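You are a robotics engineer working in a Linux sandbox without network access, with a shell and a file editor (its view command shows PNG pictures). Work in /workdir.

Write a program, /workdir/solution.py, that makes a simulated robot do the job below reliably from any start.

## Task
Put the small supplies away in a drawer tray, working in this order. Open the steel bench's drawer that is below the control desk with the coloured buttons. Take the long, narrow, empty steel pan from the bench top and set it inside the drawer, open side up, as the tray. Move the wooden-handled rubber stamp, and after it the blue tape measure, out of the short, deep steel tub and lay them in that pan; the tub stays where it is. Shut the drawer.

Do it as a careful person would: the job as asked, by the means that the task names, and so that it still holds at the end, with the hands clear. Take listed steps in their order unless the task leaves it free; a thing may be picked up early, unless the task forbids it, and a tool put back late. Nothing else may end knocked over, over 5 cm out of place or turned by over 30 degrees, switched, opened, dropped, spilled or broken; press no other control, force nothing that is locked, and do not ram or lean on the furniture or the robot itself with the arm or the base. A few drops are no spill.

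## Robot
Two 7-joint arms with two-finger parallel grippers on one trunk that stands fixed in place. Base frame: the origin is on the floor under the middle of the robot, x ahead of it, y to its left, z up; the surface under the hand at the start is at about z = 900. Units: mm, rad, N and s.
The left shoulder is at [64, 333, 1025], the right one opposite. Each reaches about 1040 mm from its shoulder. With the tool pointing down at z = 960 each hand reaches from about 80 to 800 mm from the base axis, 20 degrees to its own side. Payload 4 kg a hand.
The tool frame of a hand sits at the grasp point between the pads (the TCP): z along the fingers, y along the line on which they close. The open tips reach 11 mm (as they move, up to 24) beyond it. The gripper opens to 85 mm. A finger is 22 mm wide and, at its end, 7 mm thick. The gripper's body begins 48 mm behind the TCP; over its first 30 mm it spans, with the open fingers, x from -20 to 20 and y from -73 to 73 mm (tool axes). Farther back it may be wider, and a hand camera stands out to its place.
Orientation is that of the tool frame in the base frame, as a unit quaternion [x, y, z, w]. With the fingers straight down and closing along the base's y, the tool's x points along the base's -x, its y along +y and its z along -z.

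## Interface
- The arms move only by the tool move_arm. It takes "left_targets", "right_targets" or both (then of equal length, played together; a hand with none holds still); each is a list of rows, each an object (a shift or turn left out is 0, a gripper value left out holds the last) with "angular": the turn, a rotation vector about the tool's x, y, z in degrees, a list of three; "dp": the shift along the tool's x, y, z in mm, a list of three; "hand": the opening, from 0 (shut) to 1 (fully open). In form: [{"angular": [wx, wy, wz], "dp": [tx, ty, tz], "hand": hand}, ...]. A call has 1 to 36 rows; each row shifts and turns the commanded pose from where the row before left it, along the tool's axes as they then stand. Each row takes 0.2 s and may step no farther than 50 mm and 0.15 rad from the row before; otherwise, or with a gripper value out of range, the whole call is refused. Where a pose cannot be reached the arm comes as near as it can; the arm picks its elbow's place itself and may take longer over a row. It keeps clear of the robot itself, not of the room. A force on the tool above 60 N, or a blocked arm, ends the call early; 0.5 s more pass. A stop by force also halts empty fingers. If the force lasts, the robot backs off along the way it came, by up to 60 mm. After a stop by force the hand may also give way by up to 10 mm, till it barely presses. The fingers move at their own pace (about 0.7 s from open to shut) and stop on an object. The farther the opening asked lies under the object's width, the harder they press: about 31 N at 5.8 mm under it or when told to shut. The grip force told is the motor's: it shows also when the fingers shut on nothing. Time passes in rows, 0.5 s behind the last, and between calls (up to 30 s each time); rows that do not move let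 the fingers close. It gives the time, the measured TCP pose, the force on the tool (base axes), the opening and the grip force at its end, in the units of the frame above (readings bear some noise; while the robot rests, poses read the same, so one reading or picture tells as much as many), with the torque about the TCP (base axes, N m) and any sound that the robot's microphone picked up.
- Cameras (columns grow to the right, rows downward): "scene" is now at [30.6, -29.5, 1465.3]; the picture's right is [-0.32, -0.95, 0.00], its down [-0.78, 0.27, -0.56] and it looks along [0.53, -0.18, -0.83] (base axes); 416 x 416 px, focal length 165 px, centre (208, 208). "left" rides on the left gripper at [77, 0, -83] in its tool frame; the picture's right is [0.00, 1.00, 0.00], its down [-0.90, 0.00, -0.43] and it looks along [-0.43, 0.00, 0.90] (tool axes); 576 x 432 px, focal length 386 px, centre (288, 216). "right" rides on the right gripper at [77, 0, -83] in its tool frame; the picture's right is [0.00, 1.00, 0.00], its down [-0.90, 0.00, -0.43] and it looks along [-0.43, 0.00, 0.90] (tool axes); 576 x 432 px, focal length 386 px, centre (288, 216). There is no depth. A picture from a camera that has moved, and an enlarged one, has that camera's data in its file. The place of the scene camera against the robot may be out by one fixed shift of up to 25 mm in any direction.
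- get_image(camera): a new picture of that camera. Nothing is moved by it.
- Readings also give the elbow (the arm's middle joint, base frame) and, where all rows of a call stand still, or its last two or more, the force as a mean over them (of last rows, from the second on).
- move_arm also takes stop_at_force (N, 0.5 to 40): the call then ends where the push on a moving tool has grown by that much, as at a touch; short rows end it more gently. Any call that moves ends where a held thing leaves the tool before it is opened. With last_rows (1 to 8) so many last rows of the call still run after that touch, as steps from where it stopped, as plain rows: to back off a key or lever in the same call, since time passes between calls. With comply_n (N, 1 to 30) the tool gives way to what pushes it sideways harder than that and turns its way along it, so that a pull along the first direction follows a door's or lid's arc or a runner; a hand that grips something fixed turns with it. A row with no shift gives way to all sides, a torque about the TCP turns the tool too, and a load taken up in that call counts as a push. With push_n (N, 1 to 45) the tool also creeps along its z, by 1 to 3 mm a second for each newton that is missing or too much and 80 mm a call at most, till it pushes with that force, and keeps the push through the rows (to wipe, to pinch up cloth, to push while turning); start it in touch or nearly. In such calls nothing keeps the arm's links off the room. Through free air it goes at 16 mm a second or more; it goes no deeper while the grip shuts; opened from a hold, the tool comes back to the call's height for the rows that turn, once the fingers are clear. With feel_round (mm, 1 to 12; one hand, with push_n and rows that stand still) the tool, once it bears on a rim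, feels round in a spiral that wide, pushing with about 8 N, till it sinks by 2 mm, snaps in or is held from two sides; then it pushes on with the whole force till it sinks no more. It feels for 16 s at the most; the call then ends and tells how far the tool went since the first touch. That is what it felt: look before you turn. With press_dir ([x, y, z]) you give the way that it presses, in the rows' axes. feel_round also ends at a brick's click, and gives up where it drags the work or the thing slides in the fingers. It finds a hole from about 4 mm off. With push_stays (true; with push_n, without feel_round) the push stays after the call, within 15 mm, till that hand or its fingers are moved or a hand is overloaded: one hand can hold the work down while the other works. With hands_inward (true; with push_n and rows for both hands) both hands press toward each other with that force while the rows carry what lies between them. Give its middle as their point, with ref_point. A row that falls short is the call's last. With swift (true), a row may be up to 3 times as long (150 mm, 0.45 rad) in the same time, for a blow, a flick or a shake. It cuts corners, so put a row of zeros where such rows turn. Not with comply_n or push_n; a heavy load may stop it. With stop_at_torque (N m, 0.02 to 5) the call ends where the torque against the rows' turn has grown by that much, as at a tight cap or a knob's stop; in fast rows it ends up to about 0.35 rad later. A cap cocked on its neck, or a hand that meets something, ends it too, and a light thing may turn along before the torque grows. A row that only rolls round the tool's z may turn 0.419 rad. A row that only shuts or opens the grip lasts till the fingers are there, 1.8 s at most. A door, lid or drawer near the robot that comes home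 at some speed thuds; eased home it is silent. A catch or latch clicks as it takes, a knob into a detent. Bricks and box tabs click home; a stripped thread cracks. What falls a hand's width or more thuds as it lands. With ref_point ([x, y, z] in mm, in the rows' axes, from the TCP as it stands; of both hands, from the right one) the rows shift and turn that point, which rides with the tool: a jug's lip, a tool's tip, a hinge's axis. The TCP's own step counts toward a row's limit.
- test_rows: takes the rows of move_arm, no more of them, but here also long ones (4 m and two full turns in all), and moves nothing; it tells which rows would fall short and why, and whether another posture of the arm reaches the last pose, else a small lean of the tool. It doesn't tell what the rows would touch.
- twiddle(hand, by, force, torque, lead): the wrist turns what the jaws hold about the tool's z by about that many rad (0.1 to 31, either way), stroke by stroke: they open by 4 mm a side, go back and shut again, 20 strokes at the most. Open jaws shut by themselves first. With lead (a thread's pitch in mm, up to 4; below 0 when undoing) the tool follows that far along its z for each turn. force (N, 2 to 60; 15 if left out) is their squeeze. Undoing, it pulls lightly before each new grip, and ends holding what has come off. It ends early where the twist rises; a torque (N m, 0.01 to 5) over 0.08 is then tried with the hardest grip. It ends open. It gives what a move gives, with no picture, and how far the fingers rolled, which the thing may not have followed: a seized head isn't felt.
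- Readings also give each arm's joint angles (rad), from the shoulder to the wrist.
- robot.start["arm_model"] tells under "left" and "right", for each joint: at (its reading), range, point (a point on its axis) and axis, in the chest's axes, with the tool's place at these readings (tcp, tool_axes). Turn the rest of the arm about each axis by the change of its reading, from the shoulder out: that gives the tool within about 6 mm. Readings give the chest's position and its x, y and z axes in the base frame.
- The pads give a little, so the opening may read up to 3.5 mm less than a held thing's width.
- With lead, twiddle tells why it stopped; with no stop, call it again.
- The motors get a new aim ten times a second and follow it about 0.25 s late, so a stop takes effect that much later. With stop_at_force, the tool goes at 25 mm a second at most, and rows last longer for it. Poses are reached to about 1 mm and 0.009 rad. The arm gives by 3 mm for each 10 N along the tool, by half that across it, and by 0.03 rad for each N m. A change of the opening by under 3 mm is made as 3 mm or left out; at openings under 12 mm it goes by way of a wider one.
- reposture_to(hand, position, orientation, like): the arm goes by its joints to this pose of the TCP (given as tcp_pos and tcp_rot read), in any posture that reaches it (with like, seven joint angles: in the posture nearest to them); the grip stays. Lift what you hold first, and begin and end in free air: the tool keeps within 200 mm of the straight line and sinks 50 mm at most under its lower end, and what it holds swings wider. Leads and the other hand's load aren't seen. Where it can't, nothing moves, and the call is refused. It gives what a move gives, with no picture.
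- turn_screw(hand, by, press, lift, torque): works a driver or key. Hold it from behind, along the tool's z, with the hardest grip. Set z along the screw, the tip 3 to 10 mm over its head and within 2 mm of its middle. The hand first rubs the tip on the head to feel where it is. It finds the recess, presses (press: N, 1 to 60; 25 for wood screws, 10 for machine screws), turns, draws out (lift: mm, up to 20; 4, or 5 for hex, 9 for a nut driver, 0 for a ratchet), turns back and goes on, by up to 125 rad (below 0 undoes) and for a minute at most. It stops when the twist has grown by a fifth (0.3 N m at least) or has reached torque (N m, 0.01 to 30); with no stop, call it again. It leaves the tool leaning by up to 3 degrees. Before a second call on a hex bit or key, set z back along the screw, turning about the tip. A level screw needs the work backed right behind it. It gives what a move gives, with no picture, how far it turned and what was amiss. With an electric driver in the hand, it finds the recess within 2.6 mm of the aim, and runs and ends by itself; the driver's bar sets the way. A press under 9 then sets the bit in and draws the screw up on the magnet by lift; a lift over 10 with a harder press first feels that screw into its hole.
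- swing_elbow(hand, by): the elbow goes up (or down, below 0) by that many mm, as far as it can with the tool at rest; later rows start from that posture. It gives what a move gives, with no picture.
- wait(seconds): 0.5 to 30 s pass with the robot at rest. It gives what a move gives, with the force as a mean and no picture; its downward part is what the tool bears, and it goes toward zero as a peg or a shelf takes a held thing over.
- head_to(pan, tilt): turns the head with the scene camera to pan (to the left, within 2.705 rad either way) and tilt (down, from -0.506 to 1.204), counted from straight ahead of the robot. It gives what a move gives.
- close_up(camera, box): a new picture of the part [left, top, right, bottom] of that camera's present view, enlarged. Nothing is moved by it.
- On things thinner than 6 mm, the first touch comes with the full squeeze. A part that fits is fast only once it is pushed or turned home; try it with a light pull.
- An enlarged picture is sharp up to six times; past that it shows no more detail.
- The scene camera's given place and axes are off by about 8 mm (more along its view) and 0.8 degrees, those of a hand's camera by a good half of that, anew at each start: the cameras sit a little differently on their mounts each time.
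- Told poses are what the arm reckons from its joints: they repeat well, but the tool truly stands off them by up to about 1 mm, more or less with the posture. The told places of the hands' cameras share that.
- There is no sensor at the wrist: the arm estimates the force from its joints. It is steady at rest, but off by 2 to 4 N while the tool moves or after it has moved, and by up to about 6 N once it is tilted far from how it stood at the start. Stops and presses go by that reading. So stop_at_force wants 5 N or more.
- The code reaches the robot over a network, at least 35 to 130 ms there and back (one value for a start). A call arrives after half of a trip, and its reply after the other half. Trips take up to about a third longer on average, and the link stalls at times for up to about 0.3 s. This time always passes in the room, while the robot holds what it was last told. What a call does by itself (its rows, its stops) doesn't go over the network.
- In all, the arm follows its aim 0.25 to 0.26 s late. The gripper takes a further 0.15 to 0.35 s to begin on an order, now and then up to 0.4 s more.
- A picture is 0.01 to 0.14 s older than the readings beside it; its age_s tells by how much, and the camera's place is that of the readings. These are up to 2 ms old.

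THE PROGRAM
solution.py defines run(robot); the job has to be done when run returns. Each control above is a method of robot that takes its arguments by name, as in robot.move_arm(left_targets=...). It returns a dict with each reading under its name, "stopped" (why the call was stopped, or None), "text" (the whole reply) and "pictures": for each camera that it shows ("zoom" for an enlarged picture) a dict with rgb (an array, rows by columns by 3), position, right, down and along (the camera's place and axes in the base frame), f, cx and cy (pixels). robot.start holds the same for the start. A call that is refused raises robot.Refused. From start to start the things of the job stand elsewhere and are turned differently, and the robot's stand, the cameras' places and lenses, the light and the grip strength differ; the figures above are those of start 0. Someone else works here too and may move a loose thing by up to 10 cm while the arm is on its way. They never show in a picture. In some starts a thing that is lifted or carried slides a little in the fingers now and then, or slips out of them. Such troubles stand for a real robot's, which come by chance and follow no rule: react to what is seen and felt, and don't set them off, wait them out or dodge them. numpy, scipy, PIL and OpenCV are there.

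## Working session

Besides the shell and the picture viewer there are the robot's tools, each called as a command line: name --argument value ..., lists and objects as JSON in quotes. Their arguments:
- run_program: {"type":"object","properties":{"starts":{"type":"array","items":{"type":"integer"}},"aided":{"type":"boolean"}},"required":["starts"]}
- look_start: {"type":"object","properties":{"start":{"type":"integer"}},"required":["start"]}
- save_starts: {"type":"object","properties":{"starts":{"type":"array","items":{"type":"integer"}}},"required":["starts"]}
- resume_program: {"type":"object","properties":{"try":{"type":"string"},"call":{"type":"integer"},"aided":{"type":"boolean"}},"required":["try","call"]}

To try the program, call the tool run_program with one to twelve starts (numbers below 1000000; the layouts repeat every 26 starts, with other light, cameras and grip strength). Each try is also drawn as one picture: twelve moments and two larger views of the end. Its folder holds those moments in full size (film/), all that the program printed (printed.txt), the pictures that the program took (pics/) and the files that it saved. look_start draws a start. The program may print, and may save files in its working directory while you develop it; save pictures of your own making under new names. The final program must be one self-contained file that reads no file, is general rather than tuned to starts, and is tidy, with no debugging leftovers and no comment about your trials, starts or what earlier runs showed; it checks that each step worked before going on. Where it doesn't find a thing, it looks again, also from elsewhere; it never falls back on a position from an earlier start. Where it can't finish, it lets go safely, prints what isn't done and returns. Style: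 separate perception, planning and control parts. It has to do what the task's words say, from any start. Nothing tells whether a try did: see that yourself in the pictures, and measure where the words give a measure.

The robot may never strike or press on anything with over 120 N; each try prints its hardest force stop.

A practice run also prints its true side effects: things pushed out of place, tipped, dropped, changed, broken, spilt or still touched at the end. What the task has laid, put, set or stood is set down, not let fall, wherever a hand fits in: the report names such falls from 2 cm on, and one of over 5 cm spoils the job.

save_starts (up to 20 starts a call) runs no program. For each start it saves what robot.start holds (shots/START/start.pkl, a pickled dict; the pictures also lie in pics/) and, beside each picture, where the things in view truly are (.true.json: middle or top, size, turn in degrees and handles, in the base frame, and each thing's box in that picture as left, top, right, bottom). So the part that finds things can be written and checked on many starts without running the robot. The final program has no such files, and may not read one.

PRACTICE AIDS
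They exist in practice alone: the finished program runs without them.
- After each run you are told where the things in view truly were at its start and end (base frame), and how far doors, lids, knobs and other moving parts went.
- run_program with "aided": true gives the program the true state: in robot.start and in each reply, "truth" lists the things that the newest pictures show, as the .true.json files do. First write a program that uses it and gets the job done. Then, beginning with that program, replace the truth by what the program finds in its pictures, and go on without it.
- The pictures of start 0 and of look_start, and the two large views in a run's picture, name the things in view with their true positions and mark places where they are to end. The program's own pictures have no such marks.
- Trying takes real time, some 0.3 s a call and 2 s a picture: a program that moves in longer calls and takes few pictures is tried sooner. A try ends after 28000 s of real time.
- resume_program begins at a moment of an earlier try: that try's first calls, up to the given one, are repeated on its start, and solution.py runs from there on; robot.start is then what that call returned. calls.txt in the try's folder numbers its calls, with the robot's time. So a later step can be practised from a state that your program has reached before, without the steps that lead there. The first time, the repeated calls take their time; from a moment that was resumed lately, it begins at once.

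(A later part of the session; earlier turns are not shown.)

run_program --starts '[10419,10420,10421,10422,10423,10424,10425]'

```text
start 10419: the program ran to its end; ended at 343 s after 168 calls; force stops 0; side effects: none; picture: runs/045_start10419/film.png
truly, at the start (base frame, mm): stationery drawer middle [662.0, -209.0, 771.0], slid to 0.0 (shut 0.0, open 380.0); small steel pan middle [564.0, -358.0, 932.0], turned 61.0 degrees; rubber stamp middle [803.0, -67.0, 943.0], turned -135.0 degrees; small pan top [564.0, -358.0, 904.0], turned 61.0 degrees; tape measure middle [753.0, -17.0, 937.0], turned -135.0 degrees; front flap of the packing case middle [504.0, -582.0, 1141.0], turned to 100.0 degrees (shut 0.0, open 125.0)
truly, at the end (base frame, mm): stationery drawer middle [662.0, -209.0, 771.0], slid to -0.0 (shut 0.0, open 380.0); small steel pan middle [706.0, -143.0, 767.0], turned -135.0 degrees; rubber stamp middle [746.0, -101.0, 778.0], turned -125.0 degrees; tape measure middle [670.0, -182.0, 772.0], turned -135.0 degrees; front flap of the packing case middle [504.0, -582.0, 1141.0], turned to 100.0 degrees (shut 0.0, open 125.0); right flap of the packing case middle [504.0, -818.0, 1137.0], turned to 100.0 degrees (shut 0.0, open 125.0)
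truly, parts that move: stationery drawer slides from 0 (shut) to 380 (open) mm: 0 at the start, 0 to 281.3 on the way, -0 at the end; front flap of the packing case turns from 0 (shut) to 125 (open) degrees: 100 at the start, 100 to 100 on the way, 100 at the end; right flap of the packing case turns from 0 (shut) to 125 (open) degrees: 100 at the start, 100 to 100 on the way, 100 at the end; left flap of the packing case turns from 0 (shut) to 125 (open) degrees: 100 at the start, 100 to 100 on the way, 100 at the end; emergency stop slides from 0 (shut) to 9 (open) mm: 0 at the start, 0 to 0 on the way, 0 at the end; reset button slides from 0 (shut) to 5 (open) mm: -0 at the start, -0 to -0 on the way, -0 at the end; jog button slides from 0 (shut) to 5 (open) mm: -0 at the start, -0 to -0 on the way, -0 at the end; stop button slides from 0 (shut) to 5 (open) mm: -0 at the start, -0 to -0 on the way, -0 at the end

start 10420: the program ran to its end; ended at 341 s after 160 calls; force stops 0; side effects: none; picture: runs/045_start10420/film.png
truly, at the start (base frame, mm): stationery drawer middle [811.0, 132.0, 771.0], slid to 0.0 (shut 0.0, open 380.0); small steel pan middle [834.0, 64.0, 932.0], turned -28.0 degrees; rubber stamp middle [668.0, 272.0, 943.0], turned -45.0 degrees; small pan top [834.0, 64.0, 904.0], turned -28.0 degrees; tape measure middle [619.0, 223.0, 937.0], turned -45.0 degrees; scrap tub middle [643.0, 247.0, 940.0], turned -45.0 degrees
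truly, at the end (base frame, mm): stationery drawer middle [811.0, 132.0, 771.0], slid to -0.0 (shut 0.0, open 380.0); small steel pan middle [810.0, 236.0, 767.0], turned -47.0 degrees; rubber stamp middle [773.0, 272.0, 778.0], turned -53.0 degrees; tape measure middle [846.0, 197.0, 772.0], turned -46.0 degrees
truly, parts that move: stationery drawer slides from 0 (shut) to 380 (open) mm: 0 at the start, 0 to 335.1 on the way, -0 at the end; start button slides from 0 (shut) to 5 (open) mm: -0 at the start, -0 to -0 on the way, -0 at the end; stop button slides from 0 (shut) to 5 (open) mm: -0 at the start, -0 to -0 on the way, -0 at the end; reset button slides from 0 (shut) to 5 (open) mm: -0 at the start, -0 to -0 on the way, -0 at the end; speed dial turns from 0 (shut) to 100 (open) degrees: 50 at the start, 50 to 50 on the way, 50 at the end; jog button slides from 0 (shut) to 5 (open) mm: -0 at the start, -0 to -0 on the way, -0 at the end; front flap of the packing case turns from 0 (shut) to 125 (open) degrees: 100 at the start, 100 to 100 on the way, 100 at the end; left flap of the packing case turns from 0 (shut) to 125 (open) degrees: 100 at the start, 100 to 100 on the way, 100 at the end

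start 10421: the program ran to its end; ended at 364 s after 170 calls; force stops 0; side effects: none; picture: runs/045_start10421/film.png
truly, at the start (base frame, mm): stationery drawer middle [697.0, -245.0, 771.0], slid to 0.0 (shut 0.0, open 380.0); small steel pan middle [488.0, -434.0, 932.0], turned 139.0 degrees; rubber stamp middle [838.0, -102.0, 943.0], turned -135.0 degrees; small pan top [488.0, -434.0, 904.0], turned 139.0 degrees; tape measure middle [788.0, -53.0, 937.0], turned -135.0 degrees
truly, at the end (base frame, mm): stationery drawer middle [697.0, -245.0, 771.0], slid to -0.0 (shut 0.0, open 380.0); small steel pan middle [734.0, -188.0, 767.0], turned -135.0 degrees; rubber stamp middle [776.0, -144.0, 778.0], turned -131.0 degrees; tape measure middle [700.0, -225.0, 772.0], turned -135.0 degrees; front flap of the packing case middle [540.0, -617.0, 1141.0], turned to 100.0 degrees (shut 0.0, open 125.0)
truly, parts that move: stationery drawer slides from 0 (shut) to 380 (open) mm: 0 at the start, 0 to 329.9 on the way, -0 at the end; front flap of the packing case turns from 0 (shut) to 125 (open) degrees: 100 at the start, 100 to 100 on the way, 100 at the end; right flap of the packing case turns from 0 (shut) to 125 (open) degrees: 100 at the start, 100 to 100 on the way, 100 at the end; left flap of the packing case turns from 0 (shut) to 125 (open) degrees: 100 at the start, 100 to 100 on the way, 100 at the end; emergency stop slides from 0 (shut) to 9 (open) mm: 0 at the start, 0 to 0 on the way, 0 at the end; count zero button slides from 0 (shut) to 5 (open) mm: -0 at the start, -0 to -0 on the way, -0 at the end; jog button slides from 0 (shut) to 5 (open) mm: -0 at the start, -0 to -0 on the way, -0 at the end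; reset button slides from 0 (shut) to 5 (open) mm: -0 at the start, -0 to -0 on the way, -0 at the end

start 10422: the program ran to its end; ended at 346 s after 170 calls; force stops 0; side effects: none; picture: runs/045_start10422/film.png
truly, at the start (base frame, mm): stationery drawer middle [662.0, -209.0, 771.0], slid to 0.0 (shut 0.0, open 380.0); small steel pan middle [567.0, -225.0, 932.0], turned -48.0 degrees; rubber stamp middle [803.0, -67.0, 943.0], turned -135.0 degrees; small pan top [567.0, -225.0, 904.0], turned -48.0 degrees; tape measure middle [753.0, -17.0, 937.0], turned -135.0 degrees; front flap of the packing case middle [504.0, -582.0, 1141.0], turned to 100.0 degrees (shut 0.0, open 125.0); scrap tub middle [778.0, -42.0, 940.0], turned -135.0 degrees
truly, at the end (base frame, mm): stationery drawer middle [662.0, -209.0, 771.0], slid to -0.0 (shut 0.0, open 380.0); small steel pan middle [682.0, -163.0, 767.0], turned 45.0 degrees; rubber stamp middle [723.0, -119.0, 778.0], turned -131.0 degrees; tape measure middle [646.0, -201.0, 772.0], turned -135.0 degrees; front flap of the packing case middle [504.0, -582.0, 1141.0], turned to 100.0 degrees (shut 0.0, open 125.0); right flap of the packing case middle [504.0, -818.0, 1137.0], turned to 100.0 degrees (shut 0.0, open 125.0)
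truly, parts that move: stationery drawer slides from 0 (shut) to 380 (open) mm: 0 at the start, 0 to 280 on the way, -0 at the end; front flap of the packing case turns from 0 (shut) to 125 (open) degrees: 100 at the start, 100 to 100 on the way, 100 at the end; left flap of the packing case turns from 0 (shut) to 125 (open) degrees: 100 at the start, 100 to 100 on the way, 100 at the end; right flap of the packing case turns from 0 (shut) to 125 (open) degrees: 100 at the start, 100 to 100 on the way, 100 at the end; reset button slides from 0 (shut) to 5 (open) mm: -0 at the start, -0 to -0 on the way, -0 at the end; stop button slides from 0 (shut) to 5 (open) mm: -0 at the start, -0 to -0 on the way, -0 at the end; jog button slides from 0 (shut) to 5 (open) mm: -0 at the start, -0 to -0 on the way, -0 at the end; emergency stop slides from 0 (shut) to 9 (open) mm: 0 at the start, 0 to 0 on the way, 0 at the end

start 10423: the program ran to its end; ended at 346 s after 170 calls; force stops 0; side effects: none; picture: runs/045_start10423/film.png
truly, at the start (base frame, mm): stationery drawer middle [662.0, -280.0, 771.0], slid to 0.0 (shut 0.0, open 380.0); small steel pan middle [603.0, -319.0, 932.0], turned 118.0 degrees; rubber stamp middle [803.0, -138.0, 943.0], turned -135.0 degrees; small pan top [603.0, -319.0, 904.0], turned 118.0 degrees; tape measure middle [753.0, -88.0, 937.0], turned -135.0 degrees; front flap of the packing case middle [504.0, -653.0, 1141.0], turned to 100.0 degrees (shut 0.0, open 125.0)
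truly, at the end (base frame, mm): stationery drawer middle [662.0, -280.0, 771.0], slid to -0.0 (shut 0.0, open 380.0); small steel pan middle [708.0, -212.0, 767.0], turned -135.0 degrees; rubber stamp middle [750.0, -169.0, 778.0], turned -135.0 degrees; tape measure middle [672.0, -249.0, 772.0], turned -135.0 degrees; front flap of the packing case middle [504.0, -653.0, 1141.0], turned to 100.0 degrees (shut 0.0, open 125.0)
truly, parts that move: stationery drawer slides from 0 (shut) to 380 (open) mm: 0 at the start, 0 to 278.3 on the way, -0 at the end; front flap of the packing case turns from 0 (shut) to 125 (open) degrees: 100 at the start, 100 to 100 on the way, 100 at the end; left flap of the packing case turns from 0 (shut) to 125 (open) degrees: 100 at the start, 100 to 100 on the way, 100 at the end; emergency stop slides from 0 (shut) to 9 (open) mm: 0 at the start, 0 to 0 on the way, 0 at the end; reset button slides from 0 (shut) to 5 (open) mm: -0 at the start, -0 to -0 on the way, -0 at the end; jog button slides from 0 (shut) to 5 (open) mm: -0 at the start, -0 to -0 on the way, -0 at the end; stop button slides from 0 (shut) to 5 (open) mm: -0 at the start, -0 to -0 on the way, -0 at the end; count zero button slides from 0 (shut) to 5 (open) mm: -0 at the start, -0 to -0 on the way, -0 at the end

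start 10424: the program ran to its end; ended at 328 s after 163 calls; force stops 0; side effects: none; picture: runs/045_start10424/film.png
truly, at the start (base frame, mm): stationery drawer middle [697.0, -315.0, 771.0], slid to 0.0 (shut 0.0, open 380.0); small steel pan middle [410.0, -518.0, 932.0], turned -166.0 degrees; rubber stamp middle [838.0, -173.0, 943.0], turned -135.0 degrees; small pan top [410.0, -518.0, 904.0], turned -166.0 degrees; tape measure middle [788.0, -123.0, 937.0], turned -135.0 degrees; front flap of the packing case middle [540.0, -688.0, 1141.0], turned to 100.0 degrees (shut 0.0, open 125.0)
truly, at the end (base frame, mm): stationery drawer middle [697.0, -315.0, 771.0], slid to -0.0 (shut 0.0, open 380.0); small steel pan middle [740.0, -253.0, 767.0], turned -135.0 degrees; rubber stamp middle [781.0, -209.0, 778.0], turned -130.0 degrees; tape measure middle [705.0, -289.0, 772.0], turned -135.0 degrees; front flap of the packing case middle [540.0, -688.0, 1141.0], turned to 100.0 degrees (shut 0.0, open 125.0)
truly, parts that move: stationery drawer slides from 0 (shut) to 380 (open) mm: 0 at the start, 0 to 328.9 on the way, -0 at the end; front flap of the packing case turns from 0 (shut) to 125 (open) degrees: 100 at the start, 100 to 100 on the way, 100 at the end; reset button slides from 0 (shut) to 5 (open) mm: -0 at the start, -0 to -0 on the way, -0 at the end; stop button slides from 0 (shut) to 5 (open) mm: -0 at the start, -0 to -0 on the way, -0 at the end; left flap of the packing case turns from 0 (shut) to 125 (open) degrees: 100 at the start, 100 to 100 on the way, 100 at the end; emergency stop slides from 0 (shut) to 9 (open) mm: 0 at the start, 0 to 0 on the way, 0 at the end; count zero button slides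 from 0 (shut) to 5 (open) mm: -0 at the start, -0 to -0 on the way, -0 at the end; jog button slides from 0 (shut) to 5 (open) mm: -0 at the start, -0 to -0 on the way, -0 at the end

start 10425: the program ran to its end; ended at 332 s after 165 calls; force stops 0; side effects: none; picture: runs/045_start10425/film.png
truly, at the start (base frame, mm): stationery drawer middle [697.0, -315.0, 771.0], slid to 0.0 (shut 0.0, open 380.0); small steel pan middle [414.0, -518.0, 932.0], turned 148.0 degrees; rubber stamp middle [838.0, -173.0, 943.0], turned -135.0 degrees; small pan top [414.0, -518.0, 904.0], turned 148.0 degrees; tape measure middle [788.0, -123.0, 937.0], turned -135.0 degrees; front flap of the packing case middle [540.0, -688.0, 1141.0], turned to 100.0 degrees (shut 0.0, open 125.0)
truly, at the end (base frame, mm): stationery drawer middle [697.0, -315.0, 771.0], slid to -0.0 (shut 0.0, open 380.0); small steel pan middle [796.0, -312.0, 767.0], turned -135.0 degrees; rubber stamp middle [833.0, -275.0, 778.0], turned -134.0 degrees; tape measure middle [761.0, -350.0, 772.0], turned -135.0 degrees; front flap of the packing case middle [540.0, -688.0, 1141.0], turned to 100.0 degrees (shut 0.0, open 125.0)
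truly, parts that move: stationery drawer slides from 0 (shut) to 380 (open) mm: 0 at the start, 0 to 330.5 on the way, -0 at the end; front flap of the packing case turns from 0 (shut) to 125 (open) degrees: 100 at the start, 100 to 100 on the way, 100 at the end; left flap of the packing case turns from 0 (shut) to 125 (open) degrees: 100 at the start, 100 to 100 on the way, 100 at the end; emergency stop slides from 0 (shut) to 9 (open) mm: 0 at the start, 0 to 0 on the way, 0 at the end; count zero button slides from 0 (shut) to 5 (open) mm: -0 at the start, -0 to -0 on the way, -0 at the end; right flap of the packing case turns from 0 (shut) to 125 (open) degrees: 100 at the start, 100 to 100 on the way, 100 at the end; reset button slides from 0 (shut) to 5 (open) mm: -0 at the start, -0 to -0 on the way, -0 at the end; stop button slides from 0 (shut) to 5 (open) mm: -0 at the start, -0 to -0 on the way, -0 at the end
```

```bash
cd /workdir && cmp solution.py runs/045_start10425/solution.py && cmp solution.py dev/good_042.py && echo same && for d in runs/043_* runs/044_* runs/045_*; do if [ -s $d/printed.txt ]; then echo "$d: $(tr '\n' '|' < $d/printed.txt)"; fi; done; python - <<'E'
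from PIL import Image, ImageDraw
import glob
fs=sorted(f for f in glob.glob('/workdir/runs/044_start10412/pics/*.png') if 'right' in f or 'left' in f)[-24:]
W,H=264,198
im=Image.new('RGB',(W*6,H*4))
for i,f in enumerate(fs):
    p=Image.open(f).convert('RGB').resize((W,H)); ImageDraw.Draw(p).text((4,4),f.split('/')[-1][:-4],fill=(255,255,0)); im.paste(p,((i%6)*W,(i//6)*H))
im.save('/workdir/view_c.png')
E
```

```text
same
runs/043_start10404: Trying again, as the pan is not where it was.|
runs/044_start10412: Trying again, as the pan is not where it was.|Trying again, as the tape measure slipped out.|
```

View /workdir/view_c.png

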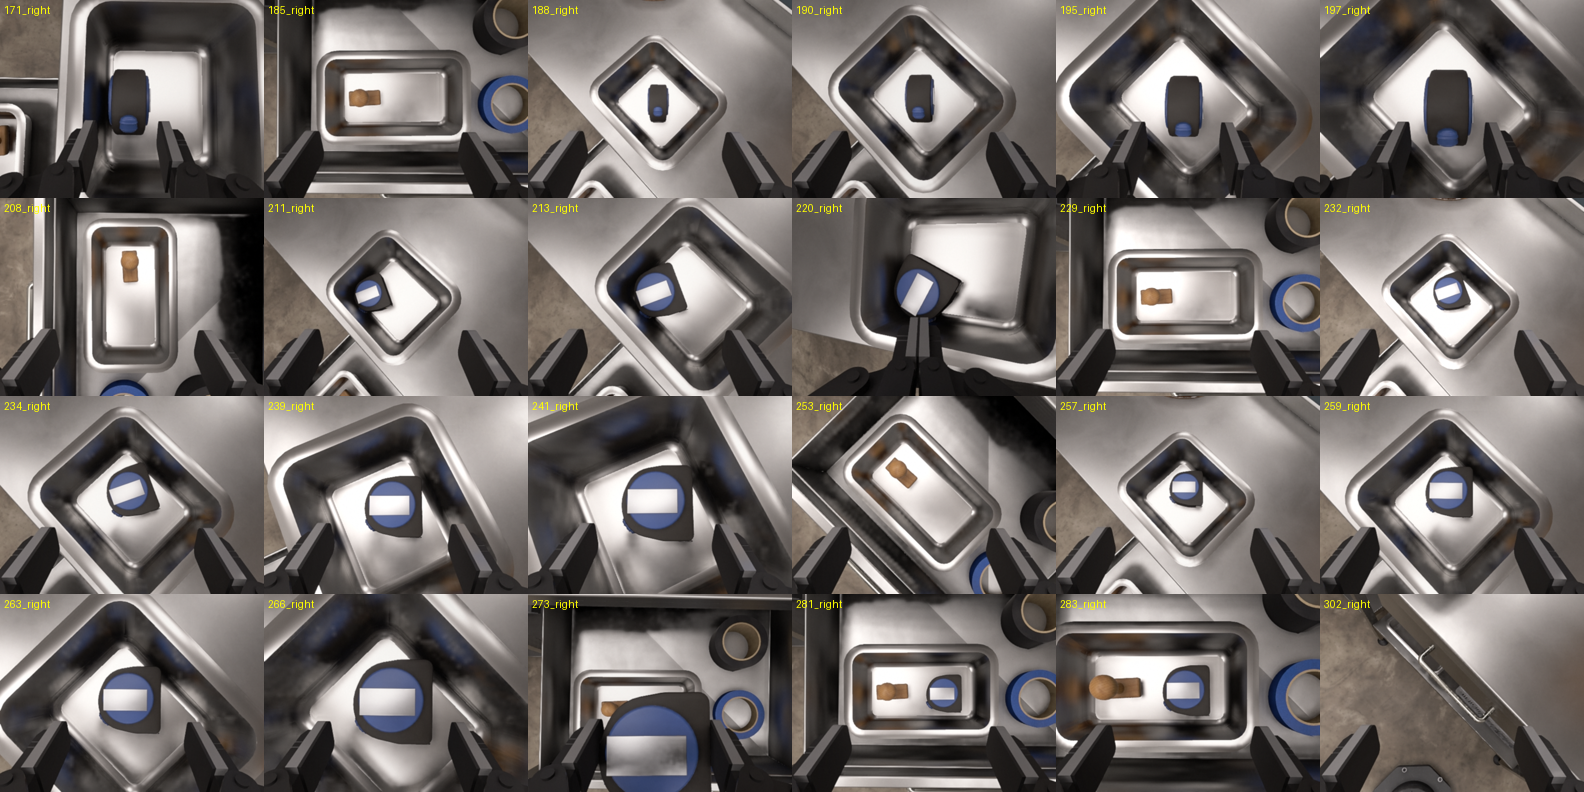

